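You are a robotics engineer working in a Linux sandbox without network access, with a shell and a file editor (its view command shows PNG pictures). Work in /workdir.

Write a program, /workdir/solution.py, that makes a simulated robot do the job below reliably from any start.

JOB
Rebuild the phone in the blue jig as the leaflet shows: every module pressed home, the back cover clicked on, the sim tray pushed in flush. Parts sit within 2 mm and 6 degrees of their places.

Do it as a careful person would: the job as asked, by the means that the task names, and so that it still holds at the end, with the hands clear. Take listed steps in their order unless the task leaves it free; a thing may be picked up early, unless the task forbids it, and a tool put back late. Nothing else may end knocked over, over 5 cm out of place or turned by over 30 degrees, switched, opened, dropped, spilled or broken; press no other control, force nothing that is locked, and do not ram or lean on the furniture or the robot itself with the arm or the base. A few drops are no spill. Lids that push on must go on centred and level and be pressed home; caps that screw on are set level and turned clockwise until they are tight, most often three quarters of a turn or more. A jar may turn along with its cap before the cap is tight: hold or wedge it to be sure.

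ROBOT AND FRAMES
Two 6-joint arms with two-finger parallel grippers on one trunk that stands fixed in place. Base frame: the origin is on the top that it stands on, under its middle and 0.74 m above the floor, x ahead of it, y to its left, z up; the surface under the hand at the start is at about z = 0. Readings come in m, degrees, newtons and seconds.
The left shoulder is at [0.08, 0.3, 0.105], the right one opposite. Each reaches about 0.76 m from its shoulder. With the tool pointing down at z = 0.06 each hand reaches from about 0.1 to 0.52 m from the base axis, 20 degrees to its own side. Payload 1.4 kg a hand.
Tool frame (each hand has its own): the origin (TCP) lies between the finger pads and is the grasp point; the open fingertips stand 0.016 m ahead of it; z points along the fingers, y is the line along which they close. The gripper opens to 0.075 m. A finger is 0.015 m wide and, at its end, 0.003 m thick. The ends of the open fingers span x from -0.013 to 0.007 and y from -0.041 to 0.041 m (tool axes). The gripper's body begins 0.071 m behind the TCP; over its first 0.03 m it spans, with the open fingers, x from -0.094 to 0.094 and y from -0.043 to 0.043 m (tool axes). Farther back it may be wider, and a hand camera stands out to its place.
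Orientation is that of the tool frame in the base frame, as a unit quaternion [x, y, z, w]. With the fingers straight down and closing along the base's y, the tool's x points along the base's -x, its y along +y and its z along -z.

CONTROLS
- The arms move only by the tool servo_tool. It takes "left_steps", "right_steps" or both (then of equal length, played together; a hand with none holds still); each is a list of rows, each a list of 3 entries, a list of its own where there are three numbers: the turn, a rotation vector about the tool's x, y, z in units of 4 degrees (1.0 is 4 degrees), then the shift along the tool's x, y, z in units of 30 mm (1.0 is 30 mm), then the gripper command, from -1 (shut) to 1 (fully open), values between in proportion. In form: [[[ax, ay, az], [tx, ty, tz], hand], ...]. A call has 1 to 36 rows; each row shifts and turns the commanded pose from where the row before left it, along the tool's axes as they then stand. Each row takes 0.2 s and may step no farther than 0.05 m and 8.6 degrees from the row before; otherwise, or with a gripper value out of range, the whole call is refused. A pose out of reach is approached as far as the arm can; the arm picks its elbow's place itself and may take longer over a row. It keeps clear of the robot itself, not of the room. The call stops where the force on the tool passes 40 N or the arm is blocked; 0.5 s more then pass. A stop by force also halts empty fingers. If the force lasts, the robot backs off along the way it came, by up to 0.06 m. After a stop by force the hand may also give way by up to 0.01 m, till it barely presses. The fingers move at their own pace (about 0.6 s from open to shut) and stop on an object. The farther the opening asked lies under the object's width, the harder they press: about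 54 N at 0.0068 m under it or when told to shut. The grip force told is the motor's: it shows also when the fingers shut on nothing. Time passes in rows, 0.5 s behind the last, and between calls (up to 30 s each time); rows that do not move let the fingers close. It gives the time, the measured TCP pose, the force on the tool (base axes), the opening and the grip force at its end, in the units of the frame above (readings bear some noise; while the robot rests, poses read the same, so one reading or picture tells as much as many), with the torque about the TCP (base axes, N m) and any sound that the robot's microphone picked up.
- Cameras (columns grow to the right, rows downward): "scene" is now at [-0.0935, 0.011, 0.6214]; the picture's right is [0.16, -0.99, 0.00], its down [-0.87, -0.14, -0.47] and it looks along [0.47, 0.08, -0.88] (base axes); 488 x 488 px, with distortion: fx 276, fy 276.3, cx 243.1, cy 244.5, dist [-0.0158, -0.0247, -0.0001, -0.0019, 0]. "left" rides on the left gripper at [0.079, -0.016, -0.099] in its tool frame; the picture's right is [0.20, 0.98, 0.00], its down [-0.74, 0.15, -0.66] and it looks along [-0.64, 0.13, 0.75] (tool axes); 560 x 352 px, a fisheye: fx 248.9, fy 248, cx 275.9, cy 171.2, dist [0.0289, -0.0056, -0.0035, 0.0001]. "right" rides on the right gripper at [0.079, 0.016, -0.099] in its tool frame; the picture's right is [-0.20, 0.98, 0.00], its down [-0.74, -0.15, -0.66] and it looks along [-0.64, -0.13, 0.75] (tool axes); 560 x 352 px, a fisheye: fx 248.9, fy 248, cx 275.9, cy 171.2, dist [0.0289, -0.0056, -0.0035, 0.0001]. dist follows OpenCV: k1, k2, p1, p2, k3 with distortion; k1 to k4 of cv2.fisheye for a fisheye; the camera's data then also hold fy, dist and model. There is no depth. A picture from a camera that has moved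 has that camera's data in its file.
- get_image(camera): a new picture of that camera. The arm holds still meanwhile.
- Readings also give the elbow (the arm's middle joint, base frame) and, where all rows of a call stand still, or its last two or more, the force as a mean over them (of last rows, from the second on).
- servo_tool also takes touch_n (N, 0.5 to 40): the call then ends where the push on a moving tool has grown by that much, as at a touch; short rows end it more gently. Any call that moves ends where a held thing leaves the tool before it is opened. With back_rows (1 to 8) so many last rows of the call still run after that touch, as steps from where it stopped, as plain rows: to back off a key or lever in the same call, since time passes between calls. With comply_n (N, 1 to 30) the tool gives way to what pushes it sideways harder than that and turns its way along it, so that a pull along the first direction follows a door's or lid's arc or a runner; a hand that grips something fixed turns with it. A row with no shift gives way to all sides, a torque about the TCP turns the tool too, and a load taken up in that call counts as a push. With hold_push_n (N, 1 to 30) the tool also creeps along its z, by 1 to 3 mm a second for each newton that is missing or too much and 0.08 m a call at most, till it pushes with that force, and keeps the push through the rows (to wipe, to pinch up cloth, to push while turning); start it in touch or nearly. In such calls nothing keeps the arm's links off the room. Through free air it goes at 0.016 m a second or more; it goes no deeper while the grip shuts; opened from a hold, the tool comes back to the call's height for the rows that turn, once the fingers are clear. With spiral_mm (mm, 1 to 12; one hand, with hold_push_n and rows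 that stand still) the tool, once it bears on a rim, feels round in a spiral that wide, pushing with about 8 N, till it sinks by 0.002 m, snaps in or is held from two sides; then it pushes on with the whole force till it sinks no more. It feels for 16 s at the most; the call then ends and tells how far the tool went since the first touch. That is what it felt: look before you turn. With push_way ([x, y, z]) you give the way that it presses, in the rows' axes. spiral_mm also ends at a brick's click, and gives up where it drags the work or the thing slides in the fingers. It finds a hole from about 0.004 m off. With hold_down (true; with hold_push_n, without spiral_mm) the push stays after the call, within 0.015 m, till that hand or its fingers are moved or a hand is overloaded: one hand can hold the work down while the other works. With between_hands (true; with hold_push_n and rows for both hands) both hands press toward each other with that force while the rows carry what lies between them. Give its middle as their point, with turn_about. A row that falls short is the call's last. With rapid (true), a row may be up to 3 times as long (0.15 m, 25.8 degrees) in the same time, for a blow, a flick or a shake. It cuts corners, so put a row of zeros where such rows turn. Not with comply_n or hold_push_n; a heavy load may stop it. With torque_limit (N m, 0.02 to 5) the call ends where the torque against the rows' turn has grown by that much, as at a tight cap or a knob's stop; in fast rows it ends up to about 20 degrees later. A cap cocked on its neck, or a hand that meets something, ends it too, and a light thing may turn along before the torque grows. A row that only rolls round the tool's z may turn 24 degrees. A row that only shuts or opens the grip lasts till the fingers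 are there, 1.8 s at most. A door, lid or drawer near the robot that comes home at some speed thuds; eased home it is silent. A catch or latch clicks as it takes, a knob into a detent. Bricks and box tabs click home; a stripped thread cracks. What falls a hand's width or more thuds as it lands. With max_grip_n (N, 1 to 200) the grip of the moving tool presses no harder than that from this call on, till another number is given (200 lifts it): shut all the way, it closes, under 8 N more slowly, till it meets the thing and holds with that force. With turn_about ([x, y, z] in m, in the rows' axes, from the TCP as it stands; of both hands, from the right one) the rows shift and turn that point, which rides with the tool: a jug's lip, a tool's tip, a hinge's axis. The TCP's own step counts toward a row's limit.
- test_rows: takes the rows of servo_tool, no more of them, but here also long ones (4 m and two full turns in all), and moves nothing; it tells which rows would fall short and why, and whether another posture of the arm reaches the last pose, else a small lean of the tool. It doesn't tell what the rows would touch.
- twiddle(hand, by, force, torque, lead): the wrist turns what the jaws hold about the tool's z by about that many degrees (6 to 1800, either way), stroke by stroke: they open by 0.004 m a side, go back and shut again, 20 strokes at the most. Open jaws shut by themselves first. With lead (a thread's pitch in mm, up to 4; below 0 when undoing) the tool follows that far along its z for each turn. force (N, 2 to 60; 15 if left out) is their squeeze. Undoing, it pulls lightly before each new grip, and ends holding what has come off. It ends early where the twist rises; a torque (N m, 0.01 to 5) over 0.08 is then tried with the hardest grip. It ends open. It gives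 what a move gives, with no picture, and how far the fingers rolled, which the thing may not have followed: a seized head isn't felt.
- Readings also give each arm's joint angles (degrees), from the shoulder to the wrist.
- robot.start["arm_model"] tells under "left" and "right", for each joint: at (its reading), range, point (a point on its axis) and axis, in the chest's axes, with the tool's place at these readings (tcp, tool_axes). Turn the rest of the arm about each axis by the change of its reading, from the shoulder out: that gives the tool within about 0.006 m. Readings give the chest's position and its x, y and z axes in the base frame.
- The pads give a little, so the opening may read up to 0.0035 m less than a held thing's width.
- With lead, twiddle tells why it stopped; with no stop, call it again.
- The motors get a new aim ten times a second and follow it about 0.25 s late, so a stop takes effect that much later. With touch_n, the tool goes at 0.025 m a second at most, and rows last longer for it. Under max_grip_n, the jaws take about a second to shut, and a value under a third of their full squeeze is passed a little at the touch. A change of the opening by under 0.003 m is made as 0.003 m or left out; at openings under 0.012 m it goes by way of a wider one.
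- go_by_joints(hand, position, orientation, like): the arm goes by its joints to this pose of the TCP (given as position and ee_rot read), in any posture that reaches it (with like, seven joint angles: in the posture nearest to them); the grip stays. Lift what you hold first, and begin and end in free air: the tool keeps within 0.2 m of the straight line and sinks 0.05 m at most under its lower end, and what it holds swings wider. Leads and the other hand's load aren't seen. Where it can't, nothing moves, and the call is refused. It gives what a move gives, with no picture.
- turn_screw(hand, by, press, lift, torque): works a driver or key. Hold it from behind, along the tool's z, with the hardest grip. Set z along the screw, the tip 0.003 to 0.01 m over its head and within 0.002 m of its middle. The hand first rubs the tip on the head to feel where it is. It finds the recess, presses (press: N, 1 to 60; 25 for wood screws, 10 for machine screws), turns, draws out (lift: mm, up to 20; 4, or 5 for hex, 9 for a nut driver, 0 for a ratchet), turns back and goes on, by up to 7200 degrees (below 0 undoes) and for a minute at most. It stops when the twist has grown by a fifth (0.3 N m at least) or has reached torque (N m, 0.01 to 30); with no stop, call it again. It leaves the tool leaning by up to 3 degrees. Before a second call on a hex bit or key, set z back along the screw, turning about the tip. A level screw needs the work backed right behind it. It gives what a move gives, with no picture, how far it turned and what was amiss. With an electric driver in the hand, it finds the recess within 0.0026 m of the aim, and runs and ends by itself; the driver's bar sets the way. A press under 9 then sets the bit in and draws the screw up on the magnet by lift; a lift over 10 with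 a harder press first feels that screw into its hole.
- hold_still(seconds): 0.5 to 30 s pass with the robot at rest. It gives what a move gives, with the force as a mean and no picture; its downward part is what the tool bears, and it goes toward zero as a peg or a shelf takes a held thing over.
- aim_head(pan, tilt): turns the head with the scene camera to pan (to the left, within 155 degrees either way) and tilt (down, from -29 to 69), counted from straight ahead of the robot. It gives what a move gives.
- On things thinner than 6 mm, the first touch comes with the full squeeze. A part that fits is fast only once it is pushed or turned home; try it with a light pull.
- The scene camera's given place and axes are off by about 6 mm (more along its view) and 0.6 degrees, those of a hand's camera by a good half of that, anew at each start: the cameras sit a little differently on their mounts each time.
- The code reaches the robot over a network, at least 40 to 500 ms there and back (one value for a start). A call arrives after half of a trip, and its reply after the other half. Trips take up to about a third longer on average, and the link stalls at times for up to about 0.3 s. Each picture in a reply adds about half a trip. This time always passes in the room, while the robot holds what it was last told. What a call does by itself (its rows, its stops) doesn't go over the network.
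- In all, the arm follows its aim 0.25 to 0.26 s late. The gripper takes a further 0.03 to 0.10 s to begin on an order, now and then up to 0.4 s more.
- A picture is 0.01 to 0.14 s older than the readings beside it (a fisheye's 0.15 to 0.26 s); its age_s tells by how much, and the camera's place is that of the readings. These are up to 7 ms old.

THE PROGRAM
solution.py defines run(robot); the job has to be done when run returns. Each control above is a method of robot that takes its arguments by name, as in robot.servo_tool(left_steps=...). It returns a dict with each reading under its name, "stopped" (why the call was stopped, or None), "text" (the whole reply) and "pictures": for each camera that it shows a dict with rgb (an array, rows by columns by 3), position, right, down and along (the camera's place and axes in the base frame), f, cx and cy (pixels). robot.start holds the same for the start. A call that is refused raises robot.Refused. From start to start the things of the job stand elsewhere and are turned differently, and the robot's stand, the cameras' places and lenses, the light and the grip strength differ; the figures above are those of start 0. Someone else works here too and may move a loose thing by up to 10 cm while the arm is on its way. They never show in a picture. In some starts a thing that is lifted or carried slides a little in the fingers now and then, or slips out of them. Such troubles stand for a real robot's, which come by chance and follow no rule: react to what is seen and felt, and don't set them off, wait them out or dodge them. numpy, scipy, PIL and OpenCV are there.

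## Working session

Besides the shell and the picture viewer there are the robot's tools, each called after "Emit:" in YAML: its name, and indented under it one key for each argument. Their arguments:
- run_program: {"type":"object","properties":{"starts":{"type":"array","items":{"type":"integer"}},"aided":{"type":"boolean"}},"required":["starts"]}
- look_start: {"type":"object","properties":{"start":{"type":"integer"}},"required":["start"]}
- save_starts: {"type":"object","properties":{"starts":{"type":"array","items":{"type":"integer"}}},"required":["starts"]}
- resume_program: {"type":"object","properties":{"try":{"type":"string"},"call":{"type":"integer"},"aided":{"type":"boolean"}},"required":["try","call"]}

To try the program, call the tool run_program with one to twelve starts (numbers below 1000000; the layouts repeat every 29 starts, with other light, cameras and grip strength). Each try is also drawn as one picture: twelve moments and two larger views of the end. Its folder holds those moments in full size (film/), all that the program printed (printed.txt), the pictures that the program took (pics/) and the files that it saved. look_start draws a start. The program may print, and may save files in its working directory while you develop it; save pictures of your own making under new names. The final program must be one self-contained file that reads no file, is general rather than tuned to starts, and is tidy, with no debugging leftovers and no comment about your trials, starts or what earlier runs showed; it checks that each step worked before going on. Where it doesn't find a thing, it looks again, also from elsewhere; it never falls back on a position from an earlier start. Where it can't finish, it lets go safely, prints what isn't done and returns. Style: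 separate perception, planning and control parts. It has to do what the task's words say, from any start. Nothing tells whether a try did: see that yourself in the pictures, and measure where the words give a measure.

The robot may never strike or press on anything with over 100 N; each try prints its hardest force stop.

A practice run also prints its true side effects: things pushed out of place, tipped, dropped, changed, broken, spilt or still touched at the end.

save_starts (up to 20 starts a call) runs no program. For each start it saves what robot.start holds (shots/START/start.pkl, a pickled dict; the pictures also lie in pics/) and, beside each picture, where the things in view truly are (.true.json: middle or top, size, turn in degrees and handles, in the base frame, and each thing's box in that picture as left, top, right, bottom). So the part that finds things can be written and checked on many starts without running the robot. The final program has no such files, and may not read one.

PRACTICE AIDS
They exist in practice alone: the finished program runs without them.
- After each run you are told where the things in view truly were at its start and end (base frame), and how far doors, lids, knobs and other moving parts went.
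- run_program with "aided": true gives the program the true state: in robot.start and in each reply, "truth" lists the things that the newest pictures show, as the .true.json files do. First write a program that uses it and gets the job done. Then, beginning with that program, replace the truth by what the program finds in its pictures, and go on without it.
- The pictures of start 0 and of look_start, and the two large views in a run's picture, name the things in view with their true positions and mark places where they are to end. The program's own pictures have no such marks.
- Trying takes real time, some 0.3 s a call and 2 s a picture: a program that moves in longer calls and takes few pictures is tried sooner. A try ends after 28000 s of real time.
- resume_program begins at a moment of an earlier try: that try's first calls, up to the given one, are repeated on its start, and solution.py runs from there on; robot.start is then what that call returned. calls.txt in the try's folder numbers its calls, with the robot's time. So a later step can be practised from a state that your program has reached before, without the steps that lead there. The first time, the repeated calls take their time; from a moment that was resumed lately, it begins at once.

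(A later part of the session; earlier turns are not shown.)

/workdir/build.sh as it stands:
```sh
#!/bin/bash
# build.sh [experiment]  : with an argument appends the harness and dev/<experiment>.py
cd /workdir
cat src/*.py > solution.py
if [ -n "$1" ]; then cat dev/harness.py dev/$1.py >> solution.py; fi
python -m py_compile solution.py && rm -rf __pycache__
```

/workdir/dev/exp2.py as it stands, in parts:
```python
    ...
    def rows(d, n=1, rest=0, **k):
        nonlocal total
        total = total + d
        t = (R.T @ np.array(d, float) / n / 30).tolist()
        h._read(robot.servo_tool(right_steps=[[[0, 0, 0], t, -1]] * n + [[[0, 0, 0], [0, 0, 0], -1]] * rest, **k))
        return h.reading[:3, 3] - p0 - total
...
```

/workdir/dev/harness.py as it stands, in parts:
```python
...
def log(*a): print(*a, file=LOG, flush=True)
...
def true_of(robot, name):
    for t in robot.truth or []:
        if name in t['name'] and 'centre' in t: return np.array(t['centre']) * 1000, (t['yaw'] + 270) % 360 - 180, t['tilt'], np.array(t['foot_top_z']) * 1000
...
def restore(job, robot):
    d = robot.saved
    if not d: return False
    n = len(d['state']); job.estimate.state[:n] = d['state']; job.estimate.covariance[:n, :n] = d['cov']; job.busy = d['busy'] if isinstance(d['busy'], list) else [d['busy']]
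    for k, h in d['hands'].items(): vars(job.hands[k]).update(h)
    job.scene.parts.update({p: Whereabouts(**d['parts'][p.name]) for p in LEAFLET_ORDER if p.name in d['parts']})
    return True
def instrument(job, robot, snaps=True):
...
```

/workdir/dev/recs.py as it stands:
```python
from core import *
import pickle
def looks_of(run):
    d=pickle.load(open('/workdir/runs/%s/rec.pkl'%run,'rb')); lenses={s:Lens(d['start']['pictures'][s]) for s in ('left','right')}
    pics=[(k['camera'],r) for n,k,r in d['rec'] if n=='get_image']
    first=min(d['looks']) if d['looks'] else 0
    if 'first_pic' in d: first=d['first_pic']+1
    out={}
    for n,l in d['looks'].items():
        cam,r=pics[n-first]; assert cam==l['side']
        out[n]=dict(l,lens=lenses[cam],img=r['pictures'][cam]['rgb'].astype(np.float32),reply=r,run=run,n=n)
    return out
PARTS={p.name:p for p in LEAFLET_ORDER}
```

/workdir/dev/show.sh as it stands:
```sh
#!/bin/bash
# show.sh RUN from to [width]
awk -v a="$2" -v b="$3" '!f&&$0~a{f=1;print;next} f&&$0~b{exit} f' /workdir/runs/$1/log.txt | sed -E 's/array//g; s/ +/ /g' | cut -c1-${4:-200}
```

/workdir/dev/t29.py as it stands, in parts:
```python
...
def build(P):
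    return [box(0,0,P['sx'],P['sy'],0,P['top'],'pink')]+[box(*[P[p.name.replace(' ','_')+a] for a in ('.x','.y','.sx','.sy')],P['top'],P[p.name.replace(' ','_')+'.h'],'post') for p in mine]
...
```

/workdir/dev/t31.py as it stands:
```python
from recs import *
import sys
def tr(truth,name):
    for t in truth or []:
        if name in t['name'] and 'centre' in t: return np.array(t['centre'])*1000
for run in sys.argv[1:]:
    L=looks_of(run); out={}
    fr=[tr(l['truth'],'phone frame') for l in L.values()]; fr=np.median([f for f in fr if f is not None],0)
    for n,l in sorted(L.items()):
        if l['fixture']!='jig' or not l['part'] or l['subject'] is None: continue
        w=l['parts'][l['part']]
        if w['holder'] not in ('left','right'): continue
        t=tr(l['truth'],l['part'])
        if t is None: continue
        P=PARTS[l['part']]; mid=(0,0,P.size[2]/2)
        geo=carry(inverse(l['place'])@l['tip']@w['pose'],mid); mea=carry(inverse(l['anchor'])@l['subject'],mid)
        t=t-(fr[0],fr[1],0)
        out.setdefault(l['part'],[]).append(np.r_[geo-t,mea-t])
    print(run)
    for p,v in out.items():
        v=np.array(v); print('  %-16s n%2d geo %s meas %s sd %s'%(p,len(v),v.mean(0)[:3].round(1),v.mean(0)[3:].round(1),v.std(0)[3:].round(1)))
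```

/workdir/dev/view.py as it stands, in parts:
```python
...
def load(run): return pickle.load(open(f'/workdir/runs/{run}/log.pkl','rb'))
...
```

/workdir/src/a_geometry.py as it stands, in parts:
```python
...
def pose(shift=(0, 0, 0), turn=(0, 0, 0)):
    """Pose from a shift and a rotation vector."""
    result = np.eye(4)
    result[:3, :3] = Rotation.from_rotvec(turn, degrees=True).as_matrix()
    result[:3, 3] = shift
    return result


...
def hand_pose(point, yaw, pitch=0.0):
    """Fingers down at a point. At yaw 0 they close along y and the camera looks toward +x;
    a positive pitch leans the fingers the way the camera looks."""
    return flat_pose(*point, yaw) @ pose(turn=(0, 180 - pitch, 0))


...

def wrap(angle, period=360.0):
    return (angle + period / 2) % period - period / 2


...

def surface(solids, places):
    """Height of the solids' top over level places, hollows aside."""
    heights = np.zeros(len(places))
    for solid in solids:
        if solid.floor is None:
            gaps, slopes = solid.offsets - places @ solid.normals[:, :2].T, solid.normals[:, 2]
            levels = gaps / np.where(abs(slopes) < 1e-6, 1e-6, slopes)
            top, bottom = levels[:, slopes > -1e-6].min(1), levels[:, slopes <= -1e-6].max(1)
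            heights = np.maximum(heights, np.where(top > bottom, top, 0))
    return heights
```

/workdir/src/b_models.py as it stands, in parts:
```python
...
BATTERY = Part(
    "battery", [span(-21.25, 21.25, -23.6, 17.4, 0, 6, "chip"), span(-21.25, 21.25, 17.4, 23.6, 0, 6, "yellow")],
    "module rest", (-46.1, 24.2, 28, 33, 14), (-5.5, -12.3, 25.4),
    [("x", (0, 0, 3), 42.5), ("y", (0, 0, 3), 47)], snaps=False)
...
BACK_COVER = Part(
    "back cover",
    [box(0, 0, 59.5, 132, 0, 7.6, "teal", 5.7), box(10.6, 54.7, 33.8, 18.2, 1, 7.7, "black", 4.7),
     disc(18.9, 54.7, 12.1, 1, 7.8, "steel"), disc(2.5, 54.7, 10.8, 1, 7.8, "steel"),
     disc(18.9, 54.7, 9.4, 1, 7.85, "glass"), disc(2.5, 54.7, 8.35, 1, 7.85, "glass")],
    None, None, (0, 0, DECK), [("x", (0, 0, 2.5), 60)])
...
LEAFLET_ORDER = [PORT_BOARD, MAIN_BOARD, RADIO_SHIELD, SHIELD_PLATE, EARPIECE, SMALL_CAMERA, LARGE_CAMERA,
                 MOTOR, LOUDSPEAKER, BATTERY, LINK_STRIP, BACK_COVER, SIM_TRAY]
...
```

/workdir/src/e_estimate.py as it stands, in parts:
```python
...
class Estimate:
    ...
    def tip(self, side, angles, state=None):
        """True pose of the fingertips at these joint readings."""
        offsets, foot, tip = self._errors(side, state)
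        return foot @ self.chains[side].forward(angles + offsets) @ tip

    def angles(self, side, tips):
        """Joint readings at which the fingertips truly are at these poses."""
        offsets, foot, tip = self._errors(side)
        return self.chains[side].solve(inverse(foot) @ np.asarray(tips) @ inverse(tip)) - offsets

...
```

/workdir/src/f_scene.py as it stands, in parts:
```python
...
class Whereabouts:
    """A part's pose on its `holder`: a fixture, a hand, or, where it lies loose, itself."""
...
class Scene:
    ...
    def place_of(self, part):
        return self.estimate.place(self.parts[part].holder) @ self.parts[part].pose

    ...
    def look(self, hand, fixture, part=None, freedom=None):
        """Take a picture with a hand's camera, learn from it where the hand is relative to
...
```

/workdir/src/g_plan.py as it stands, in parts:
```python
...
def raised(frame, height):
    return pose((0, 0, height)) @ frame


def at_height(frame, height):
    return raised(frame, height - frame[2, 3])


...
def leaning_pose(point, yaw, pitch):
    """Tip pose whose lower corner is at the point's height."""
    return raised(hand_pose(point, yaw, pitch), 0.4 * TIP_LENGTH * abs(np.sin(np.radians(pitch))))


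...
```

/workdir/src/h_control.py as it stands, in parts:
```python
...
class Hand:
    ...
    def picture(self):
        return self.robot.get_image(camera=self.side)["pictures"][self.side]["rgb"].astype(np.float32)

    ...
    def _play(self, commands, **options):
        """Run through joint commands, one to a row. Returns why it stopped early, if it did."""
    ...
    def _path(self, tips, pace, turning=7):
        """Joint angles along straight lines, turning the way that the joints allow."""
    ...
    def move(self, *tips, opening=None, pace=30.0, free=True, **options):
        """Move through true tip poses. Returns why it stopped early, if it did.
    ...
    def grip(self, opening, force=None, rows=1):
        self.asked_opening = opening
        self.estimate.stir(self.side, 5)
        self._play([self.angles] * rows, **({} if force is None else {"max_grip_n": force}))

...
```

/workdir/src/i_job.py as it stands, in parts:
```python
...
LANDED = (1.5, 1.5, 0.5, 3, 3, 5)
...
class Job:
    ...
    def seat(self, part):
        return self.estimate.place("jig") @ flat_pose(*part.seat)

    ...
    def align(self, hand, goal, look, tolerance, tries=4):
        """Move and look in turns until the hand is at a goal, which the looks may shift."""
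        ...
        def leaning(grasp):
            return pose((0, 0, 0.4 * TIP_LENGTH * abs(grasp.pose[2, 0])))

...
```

```bash
cd /workdir; dev/show.sh 022_start5 "pick +battery" "fit_in" 220; python - <<'EOF'
import pickle
d=pickle.load(open('/workdir/runs/022_start5/rec.pkl','rb'))
for i in (416,417):
    n,k,r=d['rec'][i]; print(n,len(k.get('right_steps',[]))); print(r['text'][:900])
import numpy as np
print(np.array([np.r_[np.array(s[0])*4,np.array(s[1])*30,s[2]] for s in d['rec'][417][1]['right_steps']]).round(1))
EOF
```

```text
== @406 pick battery right yaw 90 pitch 0 cost 6.8 wall 673
 #407 servo right rows 18 t=443.3 F=[-0.4, -1.5, -0.4] op=55.0 gf=0.1 
 #408 picture 106 right
L106 mod m0.83 s2.1 jump [ 0.7 -1.3 0.5] tip [-44. 23.2 54.4] | m0.89 e0.67 px2217 rel [-0.2 0.3 0. 0. -0. 0. ] TRUE [ 183. -124. 17.] 20 tilt 0
 #409 servo right rows 2 t=444.9 F=[0.9, 0.3, 0.9] op=55.0 gf=0.1 
 #410 picture 107 right
L107 mod m0.81 s1.8 jump [-0.1 0.3 0.1] tip [-47.4 24.1 25.8] | m0.89 e0.62 px2616 rel [-0.1 0.4 0. -0. -0. -0. ] TRUE [ 183. -124. 17.] 20 tilt 0
 #411 servo right rows 3 t=446.8 F=[0.0, 0.1, 0.2] op=55.0 gf=0.0 
 #412 servo right rows 2 t=447.8 F=[-1.0, -1.6, -0.5] op=55.0 gf=0.0 
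 #413 servo right rows 2 t=448.9 F=[0.6, 0.3, -0.7] op=55.0 gf=0.2 
 #414 picture 108 right
L108 mod m0.80 s1.1 jump [ 0.4 -0.2 -0.2] tip [-46.2 24.6 17.2] | m0.87 e0.60 px2786 rel [-0.2 0.4 0. -0. -0. -0. ] TRUE [ 183. -124. 17.] 20 tilt 0
 #415 servo right rows 4 {'max_grip_n': 15} t=450.9 F=[-0.1, -0.1, 0.6] op=42.0 gf=9.3 
 #416 picture 109 right
L109 mod m0.80 s0.6 jump [ 0.1 -0. -0.1] tip [-46.4 24.6 16.9] | m0.84 e0.56 px2164 rel [-0.5 0.4 0. -0. -0. -0.2] TRUE [ 183. -124. 17.] 20 tilt 0
held off [ 0.01 0. 0.09 0. -0.21 0. ]
 #417 servo right rows 3 t=452.7 F=[-0.1, -0.8, -2.1] op=42.0 gf=9.6 
== @417 place battery right yaw 90 pitch 0 cost 6.8 wall 694
 #418 servo right rows 11 t=454.6 F=[0.6, 1.7, -0.4] op=28.2 gf=0.1 NOTE ['stopped in row 6 (right hand): the held thing left the tool; the commanded pose is now the measured one']
TROUBLE battery the right hand was stopped on its way
 #419 servo right rows 1 t=455.7 F=[0.4, -0.1, 0.4] op=32.3 gf=0.0 
 #420 servo right rows 2 t=456.7 F=[0.0, 1.0, -0.8] op=32.3 gf=0.1 
RESULT battery (([234., -54., 7.]), 14.0, 10, ([ 0., 15.])) (([318., 70., 26.]), 0.0, 0, ([22., 30.]))
servo_tool 3
clock: 452.7
left_position: [0.2171, 0.35, 0.1291]
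left_ee_rot: [-0.015, 0.999, -0.013, -0.027]
left_force: [-0.4, -0.5, 0.1]
left_torque: [0.0, -0.03, -0.01]
left_opening: 0.0199
left_grip_force: 0.1
left_joint angles: [-14.9, -11.0, 0.0, 114.3, 80.2, 89.2, -13.2]
left_elbow: [0.0302, 0.292, 0.3642]
right_position: [0.1787, -0.1099, 0.051]
right_ee_rot: [0.819, -0.571, 0.011, -0.047]
right_force: [-0.1, -0.8, -2.1]
right_torque: [0.03, -0.01, 0.02]
right_opening: 0.042
right_grip_force: 9.6
right_joint angles: [67.5, -6.0, 0.0, 127.3, 53.8, 92.4, -42.8]
right_elbow: [0.0572, -0.307, 0.368]
right joints allow a turn about the tool's z of: [180.0, -70.0]
chest position: [-0.0001, 0.0001, 0.1052]
chest axes: [[1.0, 0.0, 0.0], [0.0, 1.0, 0.0], [0.0, 0.0, 1.0]]
head pan, tilt: [15.6, 57.7]
servo_tool 11
clock: 454.6
left_position: [0.2171, 0.35, 0.1291]
left_ee_rot: [-0.015, 0.999, -0.013, -0.027]
left_force: [-0.2, -0.8, 0.7]
left_torque: [-0.04, 0.01, -0.01]
left_opening: 0.0199
left_grip_force: 0.0
left_joint angles: [-14.9, -11.0, 0.0, 114.3, 80.2, 89.2, -13.2]
left_elbow: [0.0302, 0.292, 0.3642]
right_position: [0.2559, 0.0, 0.0726]
right_ee_rot: [0.755, -0.655, 0.008, -0.044]
right_force: [0.6, 1.7, -0.4]
right_torque: [-0.03, 0.04, 0.03]
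right_opening: 0.0282
right_grip_force: 0.1
right_joint angles: [61.9, 22.9, 0.0, 88.6, 63.8, 92.0, -36.3]
right_elbow: [0.1181, -0.192, 0.3479]
right joints allow a turn about the tool's z of: [160.0, -80.0]
chest position: [-0.0001, 0.0001, 0.1052]
chest axes: [[1.0, 0.0, 0.0], [0.0, 1.0, 0.0], [0.0, 0.0, 1.0]]
head pan, tilt: [15.6, 57.7]
stopped in row 6 (right hand): the held thing left the tool; the commanded pose is now the measured one
[[  0.3  -0.    0.2   0.7  -2.4 -22.9  -1. ]
 [ -0.4   0.3   2.6 -16.4 -22.4   5.   -1. ]
 [ -0.2   0.3   2.5 -16.2 -21.4   2.4  -1. ]
 [ -0.    0.1   2.5 -17.8 -21.2   2.3  -1. ]
 [ -0.    0.1   2.5 -18.7 -20.4   2.3  -1. ]
 [ -0.    0.1   2.5 -19.6 -19.6   2.2  -1. ]
 [ -0.    0.1   2.5 -20.4 -18.7   2.1  -1. ]
 [ -0.    0.1   2.5 -21.2 -17.8   2.1  -1. ]
 [ -0.    0.1   2.5 -21.9 -16.9   2.   -1. ]
 [  0.2  -0.4  -0.   -0.3   0.5   1.8  -1. ]
 [  0.   -0.   -0.   -0.    0.   -0.   -1. ]]
```

```bash
cd /workdir; dev/show.sh 022_start8 "place +battery" "fit_in" 200 | grep -v "^ #.*picture"; dev/show.sh 022_start8 "insert" "xxxx" 200 | grep -v "^ #.*picture"; grep RESULT runs/022_start8/log.txt | sed -E 's/array//g; s/ +/ /g' | cut -c1-80
```

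```text
== @354 place battery right yaw 90 pitch 0 cost 2.0 wall 664
 #355 servo right rows 9 t=450.1 F=[2.1, 3.3, 1.0] op=41.8 gf=10.9 
L106 jig m0.83 s2.1 jump [ 0.3 -0.4 -0.5] tip [ -5.5 -12.9 45.9] | m0.83 e0.59 px2079 rel [-0.2 -0.8 18.2 -0.5 0.1 0.3] TRUE [312. 6. 46.] 0 tilt 0
drift [ 0.47 0.17 -0.34] [ 0.22 0.21 -0.51]
drop 1.9624805291499534 hover 7.100000000000001
 #357 servo right rows 2 t=452.2 F=[-0.3, -0.2, 0.3] op=41.8 gf=10.9 
 #358 servo right rows 2 t=453.4 F=[-0.2, -1.4, -0.8] op=41.8 gf=10.6 
 #359 servo right rows 2 t=454.6 F=[-1.5, -1.1, -0.1] op=41.8 gf=11.3 
L107 jig m0.82 s1.3 jump [0.3 0.1 0.2] tip [ -5.3 -12.7 34.5] | m0.82 e0.47 px2024 rel [-0.1 -0.6 6.8 -0.2 -0.3 0.3] TRUE [313. 6. 35.] 0 tilt 0
drift [ 0.46 0.21 -0.24] [ 0.29 -0.06 -0.31]
 #361 servo right rows 4 t=457.2 F=[-0.6, -0.1, 1.3] op=41.8 gf=11.3 
L108 jig m0.82 s1.4 jump [-0.2 -0.1 0.2] tip [ -5.8 -12.9 29.8] | m0.88 e0.66 px1776 rel [-0.5 -1.6 2.9 -0.5 0. -0.1] TRUE [312. 6. 30.] 0 tilt 0
drift [ 1.16 0.16 -1.11] [ 0.29 -0.03 0.1 ]
landed [-0.3 -0.36 -0.22]
 #363 servo right rows 1 t=459.7 F=[-0.3, -1.4, -0.1] op=46.7 gf=0.0 
 #364 servo right rows 4 t=461.3 F=[-0.8, 0.5, -0.5] op=46.7 gf=0.0 
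L109 jig m0.83 s2.5 jump [ 0.6 0. -0.4] tip [ -5.2 -13.3 41.6] | m0.90 e0.59 px1791 rel [-0.2 -0.9 0.5 -1.8 -0.1 -0.5] TRUE [312. 6. 29.] 0 tilt 3
== @365 press battery right yaw 90 pitch 0 cost 2.0 wall 689
 #366 servo right rows 2 t=463.6 F=[-3.7, -4.8, -1.3] op=31.9 gf=0.1 
 #367 servo right rows 1 t=464.6 F=[2.6, 5.0, 1.4] op=16.7 gf=0.1 
 #368 servo right rows 2 t=465.8 F=[0.6, -1.0, 0.8] op=0.0 gf=13.9 
L110 jig m0.83 s1.5 jump [-0.1 -0.2 0.4] tip [ -5.7 -11.9 36.7]
 #370 servo right rows 4 t=468.2 F=[0.5, 1.8, 2.4] op=0.0 gf=14.2 
touch [0.43 0.95 1.68]
 #371 servo right rows 3 t=469.6 F=[0.7, 1.9, 10.0] op=0.0 gf=13.7 
 #372 servo right rows 3 t=471.0 F=[-0.5, 0.1, 18.7] op=0.0 gf=13.7 
 #373 servo right rows 5 t=472.8 F=[0.4, 0.4, 0.7] op=0.0 gf=13.5 
lean 20 False
after [0.19 0.69 1.64]
 #374 servo right rows 3 t=474.2 F=[0.1, 0.1, -1.1] op=0.0 gf=14.0 
 #375 servo right rows 1 t=475.2 F=[-0.7, -0.9, -0.5] op=50.2 gf=0.0 
L111 jig m0.84 s1.4 jump [ 0.6 -0.4 0. ] tip [ -4.9 -11.9 47.7] | m0.91 e0.56 px1801 rel [ 0.1 -0.8 0. -1.3 1.8 1. ] TRUE [312. 6. 29.] 0 tilt 3
RESULT battery (([312., 6., 29.]), 0.0, 3, ([24., 33.])) (([318., 20., 26.]), 0.0, 0, ([22., 30.]))
== @504 insert sim tray left yaw 0 pitch 30 cost 0.0 wall 985
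 #505 servo left rows 7 t=655.0 F=[-0.2, -0.4, -0.3] op=15.2 gf=15.1 
L146 jig m0.72 s4.1 jump [-1.4 0.3 0.2] tip [-69.4 29.5 26.5] | m0.92 e0.84 px523 rel [-45.6 0.3 2.8 -0.3 1.3 0.4] TRUE [259. 49. 27.] 0 tilt 0
drift [ 0.08 -0.01 -0.39] [ 0.05 0.63 -0.02]
 #507 servo left rows 3 t=657.3 F=[-1.2, 1.0, 0.5] op=15.2 gf=15.5 
 #508 servo left rows 2 t=658.5 F=[0.4, 0.1, -0.4] op=15.2 gf=15.3 
 #509 servo left rows 2 t=659.7 F=[0.1, 0.4, -1.0] op=15.2 gf=15.3 
 #510 servo left rows 2 t=660.9 F=[0.0, -0.5, -0.5] op=15.2 gf=15.8 
L147 jig m0.71 s2.0 jump [-0.3 -0.3 0.3] tip [-60.2 28.7 25.6] | m0.90 e0.73 px542 rel [-36.1 -0.5 1.7 0.2 0.1 0.3] TRUE [269. 48. 26.] 0 tilt 0
drift [ 0.06 -0.01 -0.46] [-0.04 -0.42 0. ]
 #512 servo left rows 2 t=663.1 F=[0.1, 0.5, -0.7] op=15.2 gf=15.3 
L148 jig m0.72 s0.9 jump [-0.1 -0. 0. ] tip [-60. 28.9 25.7] | m0.90 e0.71 px536 rel [-35.7 -0.2 1.6 0.1 0.4 0.2] TRUE [269. 49. 26.] 0 tilt 0
drift [ 0.06 -0.01 -0.43] [ 0.01 -0.02 0. ]
 #514 servo left rows 3 t=665.4 F=[-0.6, -1.3, 0.7] op=15.2 gf=15.7 
insert 2 [-0.4 0.3 1.51]
 #515 servo left rows 3 t=666.8 F=[-1.0, 0.9, -0.5] op=15.2 gf=15.1 
insert -1 [-0.31 0.7 0.32]
 #516 servo left rows 3 t=668.2 F=[0.4, 1.4, -0.2] op=15.2 gf=15.5 
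insert -4 [-0.18 0.54 0.04]
 #517 servo left rows 3 t=669.6 F=[-0.6, -0.5, -0.1] op=15.2 gf=14.8 
insert -7 [-0.38 -0.27 0.42]
 #518 servo left rows 4 t=671.2 F=[0.3, 0.1, -0.3] op=15.2 gf=15.2 
 #519 servo left rows 1 t=672.2 F=[1.0, -0.5, -0.6] op=20.1 gf=0.0 
 #520 servo left rows 6 t=674.2 F=[-0.6, 0.0, 0.4] op=20.1 gf=0.0 
L149 jig m0.73 s1.6 jump [-0.6 0.1 0.1] tip [-67.8 28.6 25.5] | m0.92 e0.68 px492 rel [-17.8 -0. -0. 0. -1.5 -0.4] TRUE [286. 49. 25.] 0 tilt 3
== @521 push_flush sim tray wall 1020
 #522 test every row is in reach
 #523 servo left rows 4 t=677.0 F=[0.0, -1.5, -0.3] op=0.0 gf=8.2 
 #524 servo left rows 2 t=678.2 F=[-0.8, 0.0, 1.0] op=0.0 gf=7.6 
L150 jig m0.67 s3.3 jump [-0.2 -0.2 -0.4] tip [-57.1 29.2 20.7]
 #526 servo left rows 5 t=680.8 F=[0.0, 1.8, 0.4] op=0.0 gf=7.5 
 #527 servo left rows 5 t=682.6 F=[-2.1, 1.7, 1.8] op=0.0 gf=7.3 
 #528 servo left rows 6 t=684.6 F=[0.6, -0.5, 1.8] op=0.0 gf=7.5 
 #529 servo left rows 5 t=686.4 F=[-2.1, 0.7, 1.5] op=0.0 gf=7.2 
 #530 servo left rows 3 t=687.8 F=[-5.6, 1.0, 1.0] op=0.0 gf=7.2 
 #531 servo left rows 3 t=689.1 F=[-7.5, 1.8, 1.5] op=0.0 gf=7.5 
 #532 servo left rows 5 t=690.9 F=[-0.9, -2.8, 1.7] op=0.0 gf=8.2 
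lean 10 False
pushed [ 0.02 0.99 -1.69]
 #533 servo left rows 4 t=692.5 F=[0.1, -0.7, -0.4] op=0.0 gf=7.5 
 #534 servo left rows 1 t=693.5 F=[-1.2, -0.3, 0.1] op=44.8 gf=0.1 
L151 jig m0.68 s1.6 jump [-0.5 0.1 -0.2] tip [-49.9 30.8 21.3] | m0.74 e0.21 px322 rel [-5.4 -0. -0.1 -0. -1.2 0.2] TRUE [304. 48. 25.] 0 tilt 0
RESULT sim tray (([304., 48., 25.]), 0.0, 0, ([25., 26.])) (([318., 20., 26.]), 0.0, 0, ([22., 30.]))
 #536 servo left rows 14 t=698.0 F=[-1.7, -0.4, -1.1] op=44.8 gf=0.1 
== @536 end
RESULT port board (([318., -37., 27.]), 0.0, 0, ([25., 30.])) (([318., 20., 26.]
RESULT main board (([318., 49., 29.]), 0.0, 0, ([28., 31.])) (([318., 20., 26.])
RESULT radio shield (([333., 57., 31.]), 0.0, 0, ([29., 32.])) (([318., 20., 26.
RESULT shield plate (([308., 49., 31.]), 0.0, 0, ([29., 32.])) (([318., 20., 26.
RESULT earpiece (([301., 75., 28.]), 0.0, 0, ([25., 31.])) (([318., 20., 26.]), 
RESULT small camera (([320., 75., 28.]), 0.0, 0, ([25., 32.])) (([318., 20., 26.
RESULT large camera (([336., 74., 28.]), 2.0, 0, ([25., 32.])) (([318., 20., 26.
RESULT vibration motor (([324., -24., 28.]), 19.0, 0, ([25., 31.])) (([318., 20.
RESULT loudspeaker (([304., -24., 28.]), 0.0, 0, ([25., 31.])) (([318., 20., 26.
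RESULT battery (([312., 6., 29.]), 0.0, 3, ([24., 33.])) (([318., 20., 26.]), 0.
RESULT link strip (([340., 2., 30.]), 1.0, 0, ([27., 32.])) (([318., 20., 26.]),
RESULT back cover (([318., 20., 31.]), 0.0, 0, ([28., 35.])) (([318., 20., 26.])
RESULT sim tray (([304., 48., 25.]), 0.0, 0, ([25., 26.])) (([318., 20., 26.]), 
```

```bash
cd /workdir; cat > dev/t34.py <<'EOF'
from recs import *
d=pickle.load(open('/workdir/runs/022_start2/states.pkl','rb')); st=d['start']; s=d['states'][480]
class R: start=st
job=Job(R); job.estimate.state[:]=s['state']
for k,h in s['hands'].items(): vars(job.hands[k]).update(h)
job.scene.parts.update({p: Whereabouts(**s['parts'][p.name]) for p in LEAFLET_ORDER})
h=job.hands['right']; print(h.angles, h.tip[:3,3], h.chain.limits.T)
g=job.scene.place_of(BACK_COVER)@leaning_pose((0,0,2.5),90,0)
route=[at_height(h.tip,52),at_height(g,52)]
print(job.estimate.angles('right',route))
print(h._path(route,30))
EOF
OMP_NUM_THREADS=1 python dev/t34.py
```

```text
[ 36.51  45.35  58.87  72.27  76.96 -67.95] [433.67 -31.99  25.92] [[-148.  -88.    2.  -88.    2. -118.]
 [ 173.  118.  175.   88.  178.  118.]]
[[ 36.48  45.65  52.41  78.43  76.96 -67.98]
 [ 30.16  41.1   61.39  77.3   87.26 105.45]]
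[[ 36.51  45.35  58.87  72.27  76.96 -67.95]
 [ 36.48  45.65  52.41  78.43  76.96 -67.98]
 [ 36.37  47.54  49.11  79.94  77.37 -61.18]
 [ 36.19  49.47  45.72  81.52  77.77 -54.45]
 [ 35.95  51.43  42.24  83.17  78.16 -47.77]
 [ 35.66  53.41  38.68  84.88  78.56 -41.15]
 [ 35.32  55.41  35.06  86.65  78.95 -34.57]
 [ 34.95  57.43  31.37  88.47  79.34 -28.04]
 [ 34.54  59.45  27.62  90.36  79.73 -21.53]
 [ 34.11  61.5   23.77  92.32  80.11 -15.05]
 [ 33.66  63.61  19.72  94.41  80.5   -8.59]
 [ 33.2   66.64  13.75  97.5   80.89  -2.13]
 [   nan    nan    nan    nan    nan    nan]
 [ 32.28  65.55  16.24  96.41  81.67  10.77]
 [ 31.83  63.31  20.86  94.18  82.07  17.24]
 [ 31.41  61.39  24.75  92.35  82.46  23.72]
 [ 31.    59.54  28.45  90.64  82.86  30.23]
 [ 30.63  57.7   32.03  89.02  83.25  36.78]
 [ 30.3   55.88  35.53  87.47  83.65  43.36]
 [ 30.02  54.07  38.92  86.    84.05  49.99]
 [ 29.79  52.29  42.21  84.6   84.45  56.68]
 [ 29.62  50.53  45.39  83.29  84.86  63.42]
 [ 29.51  48.81  48.44  82.06  85.26  70.23]
 [ 29.48  47.14  51.36  80.92  85.66  77.12]
 [ 29.53  45.52  54.12  79.87  86.06  84.08]
 [ 29.65  43.96  56.73  78.91  86.46  91.12]
 [ 29.86  42.49  59.15  78.06  86.86  98.24]
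 [ 30.16  41.1   61.39  77.3   87.26 105.45]]
```

```bash
cd /workdir
cat > dev/exp13.py <<'EOF'
def main(robot):
    job = Job(robot); instrument(job, robot); restore(job, robot)
    part = BATTERY; hand = job.hands['right']
    def goal(h): return job.seat(part) @ hand_pose((0, 0, part.top + h), 90)
    hand.move(goal(8), opening=0); hand.grip(0)
    job.align(hand, lambda: goal(4.5), lambda: job.look(hand, 'jig'), (0.9, 1.5))
    hand.move(goal(-2), pace=3, free=False)
    base = hand.angles + hand.slack
    def push(f):
        command = base + hand.leaning(np.array(f, float))
        hand._play(list(np.linspace(hand.angles + hand.slack, command, 3)[1:]) + [command])
        hand.picture()
        log('push', f, (hand.tip - goal(0))[:3, 3], true_of(robot, 'battery'), true_of(robot, 'phone frame')[0])
    push((0, 0, -6))
    for k in (3, 6, 9):
        for d in ((0, -1), (1, 0), (-1, 0), (0, 1)):
            push((k * d[0], k * d[1], -6))
        push((0, 0, -6))
    hand._play(list(np.linspace(hand.angles + hand.slack, base, 5)[1:]) + [base])
    hand.move(raised(hand.tip, 15), pace=8); hand.grip(50); job.look(hand, 'jig', part, LANDED)
EOF
echo "022_start8 365" > dev/resume.txt; ./build.sh exp13
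```

```text
(no output)
```

Emit:
resume_program:
  try: "022_start8"
  call: 365
  aided: true

```text
start 8: the program ran to its end; ended at 503 s after 41 calls; force stops 0; side effects: none; picture: runs/023_start8/film.png
truly, at the start (base frame, m): earpiece middle [0.276, 0.186, 0.017], turned -83.0 degrees; vibration motor middle [0.347, -0.177, 0.017], turned -94.0 degrees; phone battery middle [0.289, -0.147, 0.017], turned -94.0 degrees; loaded sim tray middle [0.222, 0.153, 0.015], turned -83.0 degrees; main board middle [0.168, 0.205, 0.016], turned -83.0 degrees; shield plate middle [0.165, 0.146, 0.015], turned -83.0 degrees; radio shield middle [0.281, 0.148, 0.015], turned -83.0 degrees; large camera middle [0.23, 0.218, 0.018], turned -83.0 degrees; small camera middle [0.272, 0.223, 0.018], turned -83.0 degrees; port board middle [0.285, -0.213, 0.016], turned -94.0 degrees; loudspeaker middle [0.344, -0.217, 0.017], turned -94.0 degrees; link strip middle [0.393, -0.175, 0.017], turned -94.0 degrees; back cover middle [0.126, -0.066, 0.004], turned 69.0 degrees; thumb nut middle [0.418, 0.39, 0.015], turned 90.0 degrees; beeper middle [0.362, 0.394, 0.014], turned -90.0 degrees; coin battery middle [0.332, 0.394, 0.016], turned -90.0 degrees
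truly, at the end (base frame, m): earpiece middle [0.301, 0.075, 0.028], turned -90.0 degrees; vibration motor middle [0.324, -0.024, 0.028], turned -85.0 degrees; phone battery middle [0.312, 0.008, 0.028], turned -90.0 degrees; loaded sim tray middle [0.222, 0.153, 0.015], turned -83.0 degrees; main board middle [0.318, 0.049, 0.029], turned -90.0 degrees; shield plate middle [0.308, 0.049, 0.031], turned -90.0 degrees; radio shield middle [0.333, 0.057, 0.031], turned -90.0 degrees; large camera middle [0.336, 0.075, 0.028], turned -88.0 degrees; small camera middle [0.32, 0.075, 0.028], turned -90.0 degrees; port board middle [0.318, -0.037, 0.027], turned -90.0 degrees; loudspeaker middle [0.304, -0.023, 0.028], turned -90.0 degrees; link strip middle [0.393, -0.175, 0.017], turned -94.0 degrees; back cover middle [0.126, -0.066, 0.004], turned 69.0 degrees; open phone frame middle [0.318, 0.02, 0.026], turned -90.0 degrees; socket clamp middle [0.272, 0.408, 0.016], turned -90.0 degrees; coin battery middle [0.332, 0.394, 0.016], turned -90.0 degrees
```

```bash
cd /workdir; grep -E "push|^L" runs/023_start8/log.txt | sed -E 's/array//g; s/ +/ /g' | cut -c1-170
```

```text
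L110 jig m0.84 s1.1 jump [-0.3 -0.2 0.1] tip [ -5.5 -12.9 34.8]
push (0, 0, -6) [0.2 0.46 0. ] (([312., 6., 29.]), 0.0, 3, ([24., 33.])) [318. 20. 26.]
push (0, -3, -6) [ 1.19 -1.25 0.01] (([312., 6., 29.]), 0.0, 3, ([24., 33.])) [318. 20. 26.]
push (3, 0, -6) [ 2.46 -1.16 0.33] (([312., 6., 29.]), 0.0, 3, ([24., 33.])) [318. 20. 26.]
push (-3, 0, -6) [-0.86 0.32 -0.11] (([312., 6., 29.]), 0.0, 3, ([24., 33.])) [318. 20. 26.]
push (0, 3, -6) [ 0.23 1.11 -0.15] (([312., 6., 29.]), 0.0, 3, ([24., 33.])) [318. 20. 26.]
push (0, 0, -6) [ 0.12 0.34 -0.01] (([312., 6., 29.]), 0.0, 3, ([24., 33.])) [318. 20. 26.]
push (0, -6, -6) [ 1.13 -3.46 -0.29] (([312., 6., 29.]), 0.0, 3, ([24., 33.])) [318. 20. 26.]
push (6, 0, -6) [ 4.41 -2.6 0.52] (([313., 6., 29.]), 0.0, 3, ([24., 33.])) [318. 20. 26.]
push (-6, 0, -6) [-3.25 1.42 -0.07] (([312., 6., 29.]), 0.0, 3, ([24., 33.])) [318. 20. 26.]
push (0, 6, -6) [-1.24 4.37 -1.16] (([312., 8., 28.]), 0.0, 0, ([24., 31.])) [318. 20. 26.]
push (0, 0, -6) [ 0.04 1.4 -1.6 ] (([312., 8., 28.]), 0.0, 0, ([24., 31.])) [318. 20. 26.]
push (0, -9, -6) [ 0.73 -2.24 -1.42] (([312., 7., 28.]), 0.0, 0, ([24., 31.])) [318. 20. 26.]
push (9, 0, -6) [12.29 -4.39 -0.64] (([313., 7., 28.]), 0.0, 0, ([24., 31.])) [318. 20. 26.]
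push (-9, 0, -6) [-1.76 0.26 -1.66] (([312., 7., 28.]), 0.0, 0, ([24., 31.])) [318. 20. 26.]
push (0, 9, -6) [ 0.91 8.37 -0.54] (([312., 8., 28.]), 0.0, 0, ([25., 31.])) [318. 20. 26.]
push (0, 0, -6) [ 2.92 4.52 -1.17] (([312., 8., 28.]), 0.0, 0, ([24., 31.])) [318. 20. 26.]
L127 jig m0.86 s2.4 jump [ 0.9 -0.8 -0. ] tip [ -2.9 -10.6 49. ] | m0.91 e0.61 px1788 rel [-0.6 -0.9 1. -0.2 0. -0.4] TRUE [312. 8. 28.] 0 tilt 0
```

```bash
cd /workdir; cat > dev/t35.py <<'EOF'
from recs import *
run,name=sys.argv[1:3]
d=pickle.load(open('/workdir/runs/%s/rec.pkl'%run,'rb')); last=None
for i,(n,k,r) in enumerate(d['rec']):
    for t in r.get('truth') or []:
        if name in t['name'] and 'centre' in t:
            v=(tuple(round(c*1000) for c in t['centre']),round((t['yaw']+270)%360-180),t['tilt'])
            if v!=last: print(i+1,v,end='; ')
            last=v
print()
EOF
for r in 2 5 8 9; do OMP_NUM_THREADS=1 python dev/t35.py 022_start$r motor; done; python - <<'EOF'
import json
d=json.load(open('/workdir/shots/0/pics/000_scene.true.json'))
d=d if isinstance(d,list) else d.get('things',d)
for t in d:
    print({k:v for k,v in t.items() if k in('name','size','centre','yaw')} if isinstance(t,dict) else t)
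EOF
```

```text
1 ((234, -192, 17), 14, 0); 291 ((234, -191, 17), 14, 1); 293 ((234, -191, 28), 14, 1); 294 ((322, -22, 47), -3, 1); 296 ((321, -24, 38), -3, 2); 297 ((322, -23, 37), -3, 2); 298 ((323, -24, 37), -3, 2); 301 ((322, -24, 32), -3, 3); 303 ((323, -25, 39), -3, 4); 304 ((323, -24, 37), -3, 4); 307 ((323, -25, 32), -3, 4); 309 ((324, -24, 37), -3, 3); 310 ((324, -24, 37), -4, 4); 311 ((324, -25, 38), -4, 3); 312 ((323, -25, 36), -4, 3); 313 ((324, -23, 37), -3, 3); 314 ((323, -24, 37), -3, 3); 316 ((322, -24, 32), -3, 3); 318 ((322, -24, 37), -4, 4); 319 ((322, -24, 38), -3, 3); 320 ((324, -25, 37), -4, 3); 321 ((324, -24, 37), -4, 3); 323 ((323, -24, 37), -4, 4); 324 ((323, -24, 38), -3, 4); 325 ((322, -24, 37), -3, 4); 329 ((323, -24, 38), -3, 4); 331 ((323, -23, 31), -3, 4); 333 ((324, -24, 28), -6, 0); 341 ((324, -24, 27), -6, 0); 342 ((324, -24, 27), -7, 1); 343 ((324, -24, 28), -7, 0); 364 ((325, -24, 28), -7, 0); 376 ((325, -24, 27), -7, 0); 377 ((325, -24, 28), -7, 0); 410 ((325, -24, 27), -7, 0); 411 ((325, -24, 28), -7, 0); 452 ((325, -24, 27), -7, 0); 454 ((325, -24, 28), -7, 0); 
1 ((249, -127, 17), 20, 0); 334 ((249, -128, 17), 21, 0); 336 ((249, -129, 29), 21, 0); 337 ((324, 24, 47), 6, 0); 339 ((325, 25, 38), 6, 0); 340 ((325, 25, 36), 6, 0); 342 ((324, 26, 34), 6, 0); 345 ((323, 27, 33), 6, 0); 346 ((323, 26, 34), 6, 0); 347 ((324, 27, 35), 6, 0); 350 ((324, 26, 35), 6, 0); 351 ((325, 26, 36), 6, 0); 352 ((325, 27, 36), 6, 0); 353 ((324, 26, 35), 6, 0); 354 ((324, 26, 36), 7, 0); 356 ((324, 26, 28), 7, 0); 365 ((324, 26, 27), 6, 0); 366 ((324, 26, 27), 6, 1); 367 ((324, 26, 28), 6, 0); 387 ((325, 26, 28), 7, 0); 401 ((325, 26, 27), 7, 0); 402 ((325, 26, 28), 7, 0); 451 ((325, 26, 27), 7, 0); 453 ((325, 26, 28), 7, 0); 516 ((325, 26, 27), 7, 0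); 518 ((325, 27, 27), 7, 0); 519 ((325, 27, 28), 7, 0); 544 ((325, 26, 28), 7, 0); 546 ((325, 27, 28), 7, 0); 559 ((325, 26, 28), 7, 0); 560 ((325, 26, 28), 7, 1); 561 ((325, 26, 28), 7, 0); 
1 ((347, -177, 17), -4, 0); 284 ((347, -178, 28), -4, 0); 285 ((324, -22, 47), 19, 0); 287 ((323, -23, 39), 19, 0); 288 ((324, -24, 35), 19, 0); 290 ((324, -24, 28), 19, 0); 299 ((324, -24, 27), 19, 1); 301 ((324, -24, 28), 19, 0); 325 ((325, -23, 28), 4, 0); 327 ((325, -24, 28), 5, 0); 340 ((325, -24, 27), 5, 0); 341 ((325, -24, 28), 5, 0); 363 ((324, -24, 28), 5, 0); 372 ((324, -24, 27), 5, 0); 373 ((324, -24, 28), 5, 0); 404 ((324, -24, 28), 4, 0); 412 ((324, -24, 27), 4, 0); 413 ((324, -24, 28), 4, 0); 484 ((324, -24, 27), 4, 0); 487 ((324, -24, 28), 4, 0); 527 ((325, -24, 28), 4, 0); 
1 ((416, -94, 17), 9, 0); 293 ((416, -94, 17), 9, 1); 295 ((417, -94, 30), 9, 0); 296 ((324, 25, 46), 7, 0); 298 ((323, 24, 39), 7, 0); 299 ((324, 25, 34), 7, 0); 301 ((324, 26, 34), 7, 0); 302 ((324, 26, 36), 7, 0); 303 ((324, 26, 35), 7, 0); 305 ((324, 27, 28), 7, 0); 316 ((324, 27, 28), 7, 5); 318 ((324, 27, 28), 7, 4); 319 ((324, 27, 28), 6, 3); 320 ((324, 27, 28), 6, 0); 359 ((324, 27, 27), 6, 0); 360 ((324, 27, 28), 6, 0); 411 ((324, 27, 27), 6, 0); 412 ((324, 27, 28), 6, 0); 459 ((324, 27, 27), 6, 0); 460 ((324, 27, 28), 6, 0); 483 ((324, 27, 28), -11, 0); 496 ((325, 26, 28), -12, 0); 508 ((325, 26, 27), -12, 0); 511 ((325, 26, 28), -12, 0); 560 ((325, 26, 28), -12, 1); 561 ((325, 26, 28), -12, 0); 
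{'name': 'earpiece', 'centre': [0.332, 0.247, 0.017], 'size': [0.01, 0.017, 0.006], 'yaw': -90.0}
{'name': 'phone battery', 'centre': [0.162, -0.096, 0.017], 'size': [0.047, 0.043, 0.006], 'yaw': -91.0}
{'name': 'loaded sim tray', 'centre': [0.274, 0.221, 0.015], 'size': [0.016, 0.03, 0.002], 'yaw': -90.0}
{'name': 'main board', 'centre': [0.227, 0.279, 0.016], 'size': [0.032, 0.054, 0.003], 'yaw': -90.0}
{'name': 'shield plate', 'centre': [0.217, 0.221, 0.015], 'size': [0.022, 0.026, 0.003], 'yaw': -90.0}
{'name': 'radio shield', 'centre': [0.332, 0.209, 0.015], 'size': [0.013, 0.017, 0.003], 'yaw': -90.0}
{'name': 'large camera', 'centre': [0.29, 0.285, 0.018], 'size': [0.013, 0.013, 0.008], 'yaw': -90.0}
{'name': 'small camera', 'centre': [0.332, 0.285, 0.018], 'size': [0.012, 0.012, 0.008], 'yaw': -90.0}
{'name': 'port board', 'centre': [0.162, -0.162, 0.016], 'size': [0.011, 0.054, 0.005], 'yaw': -91.0}
{'name': 'loudspeaker', 'centre': [0.221, -0.163, 0.017], 'size': [0.012, 0.026, 0.007], 'yaw': -91.0}
{'name': 'link strip', 'centre': [0.268, -0.118, 0.017], 'size': [0.076, 0.008, 0.005], 'yaw': -91.0}
{'name': 'back cover', 'centre': [0.314, 0.092, 0.004], 'size': [0.132, 0.06, 0.008], 'yaw': 84.0}
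{'name': 'thumb nut', 'centre': [0.378, 0.44, 0.015], 'size': [0.022, 0.022, 0.03], 'yaw': 90.0}
{'name': 'board rest', 'centre': [0.272, 0.249, 0.008], 'size': [0.12, 0.17, 0.016], 'yaw': -90.0}
{'name': 'thumb nut', 'centre': [0.318, 0.44, 0.015], 'size': [0.022, 0.022, 0.03], 'yaw': 90.0}
{'name': 'beeper', 'centre': [0.262, 0.444, 0.014], 'size': [0.014, 0.014, 0.016], 'yaw': -90.0}
```

```bash
cd /workdir; grep -n -E "^== |#48[0-4] " runs/022_start9/log.txt | grep -B2 -A2 "#48[23]" | cut -c1-170; grep -n -E "^== |#32[3-6] " runs/022_start8/log.txt | grep -B2 -A2 "#32[45]" | cut -c1-170; cat dev/sheet.py; ls pics | head -50
```

```text
796:   #480 servo left rows 18  t=637.1 F=[-2.7, 3.4, -1.0] op=59.4 gf=16.1 
797:   #481 picture 129 left
801:   #482 servo left rows 2  t=639.9 F=[0.2, -0.3, -0.8] op=59.4 gf=16.0 
802:   #483 servo left rows 2  t=641.2 F=[-0.6, 1.1, -0.5] op=59.4 gf=15.5 
803:   #484 servo left rows 2  t=642.4 F=[0.5, 0.0, 0.2] op=59.4 gf=15.6 
828:== @500 press  back cover left yaw -90 pitch 0 cost 3.2 wall 951
548:== @315 place  loudspeaker right yaw 0 pitch 0 cost 0.0 wall 580
561:   #323 servo right rows 2  t=408.4 F=[-0.3, 0.8, 0.7] op=11.0 gf=21.8 
562:   #324 picture 95 right
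565:   #325 servo right rows 5  t=411.1 F=[0.9, 0.6, 1.2] op=11.0 gf=22.0 
566:   #326 picture 96 right
574:== @329 press  loudspeaker right yaw 0 pitch 0 cost 0.0 wall 613
import cv2, numpy as np, glob, sys
run=sys.argv[1]; cols=int(sys.argv[2]); sel=sys.argv[3:]
fs=sorted(glob.glob('/workdir/runs/%s/L*.png'%run)) if not sel else ['/workdir/runs/%s/L%03d.png'%(run,int(n)) for n in sel]
ims=[cv2.putText(cv2.imread(f),f[-8:-4],(3,14),0,0.5,(0,255,255)) for f in fs]
W=max(i.shape[1] for i in ims); H=max(i.shape[0] for i in ims)
ims=[cv2.copyMakeBorder(i,0,H-i.shape[0],0,W-i.shape[1],cv2.BORDER_CONSTANT) for i in ims]
while len(ims)%cols: ims.append(ims[0]*0)
cv2.imwrite('/workdir/pics/a.png', np.vstack([np.hstack(ims[i:i+cols]) for i in range(0,len(ims),cols)]))
a.png
b.png
t22.png
t24.png
t25.png
```

```bash
cd /workdir; rm dev/resume.txt; cp -r src /tmp/src_022
python - <<'EOF'
import re
p='/workdir/src/a_geometry.py'; s=open(p).read()
old=s[s.index('def surface('):]
new='''def surface(solids, places):
    """Height of the solids' top over level places."""
    heights = np.zeros(len(places))
    for solid in solids:
        near = np.flatnonzero(((places > solid.cage[0, :2]) & (places < solid.cage[-1, :2])).all(1))
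        gaps, slopes = solid.offsets - places[near] @ solid.normals[:, :2].T, solid.normals[:, 2]
        levels = gaps / np.where(abs(slopes) < 1e-6, 1e-6, slopes)
        top, bottom = levels[:, slopes > -1e-6].min(1), levels[:, slopes <= -1e-6].max(1)
        changed = (top > bottom) & (top > heights[near])
        heights[near[changed]] = (top if solid.floor is None else np.minimum(bottom, heights[near]))[changed]
    return heights
'''
s=s.replace(old,new)
s=s.replace('''def wrap(angle''','''def tilt_of(frame):
    return np.degrees(np.arccos(np.clip(frame[2, 2], -1, 1)))


def raised(frame, height):
    return pose((0, 0, height)) @ frame


def at_height(frame, height):
    return raised(frame, height - frame[2, 3])


def wrap(angle''')
open(p,'w').write(s)
EOF
cat > dev/t36.py <<'EOF'
from core import *
import json
# leaflet / clutter positions relative to the work area, from truth files
for n in range(20):
    seen={}
    for cam in ('scene','left','right'):
        d=json.load(open(f'/workdir/shots/{n}/pics/000_{cam}.true.json')); d=d if isinstance(d,list) else d.get('things',d)
        for t in d:
            if 'centre' in t and (t['size'][2]>0.035 or 'cover' in t['name'] or 'rest' in t['name'] or 'jig' in t['name']): seen[t['name']]=([round(c*1000) for c in t['centre']][:2],round(t['yaw']))+((round(t['size'][2]*1000),) if t['size'][2]>0.035 else ())
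    print(n,seen)
EOF
OMP_NUM_THREADS=1 python dev/t36.py | sed "s/'//g" | cut -c1-260
```

```text
0 {back cover: ([314, 92], 84), board rest: ([272, 249], -90)}
1 {back cover: ([416, 36], -89), board rest: ([344, 253], -88)}
2 {back cover: ([440, -28], 59)}
3 {back cover: ([178, -81], -83)}
4 {back cover: ([392, -51], 77)}
5 {back cover: ([424, 22], 86), board rest: ([316, 308], -108)}
6 {back cover: ([415, 139], -83)}
7 {back cover: ([443, 123], 54), board rest: ([334, 342], -124)}
8 {back cover: ([126, -66], 69)}
9 {back cover: ([443, 152], 4), board rest: ([292, 288], -99)}
10 {back cover: ([424, -8], 87)}
11 {back cover: ([436, 61], 19), board rest: ([346, 276], -96)}
12 {back cover: ([418, 81], -79)}
13 {back cover: ([428, 81], -74)}
14 {back cover: ([433, -39], 143), hard disk: ([360, 370], 0, 100)}
15 {back cover: ([169, 37], -175)}
16 {back cover: ([112, 115], 171), phone leaflet: ([522, 167], -101, 265)}
17 {back cover: ([381, 77], -129), board rest: ([281, 351], -106)}
18 {back cover: ([163, 23], 14), board rest: ([284, 254], -84)}
19 {back cover: ([332, -31], 31)}
```

```bash
cd /workdir; python - <<'EOF'
import cv2,numpy as np,pickle
ims=[]
for n in range(20):
    im=pickle.load(open(f'shots/{n}/start.pkl','rb'))['pictures']['scene']['rgb'][20:350,30:460,::-1].copy()
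    cv2.putText(im,str(n),(5,25),0,0.9,(0,0,255),2); ims.append(im)
cv2.imwrite('pics/a.png',np.vstack([np.hstack(ims[i:i+4]) for i in range(0,20,4)]))
EOF
```

```text
(no output)
```

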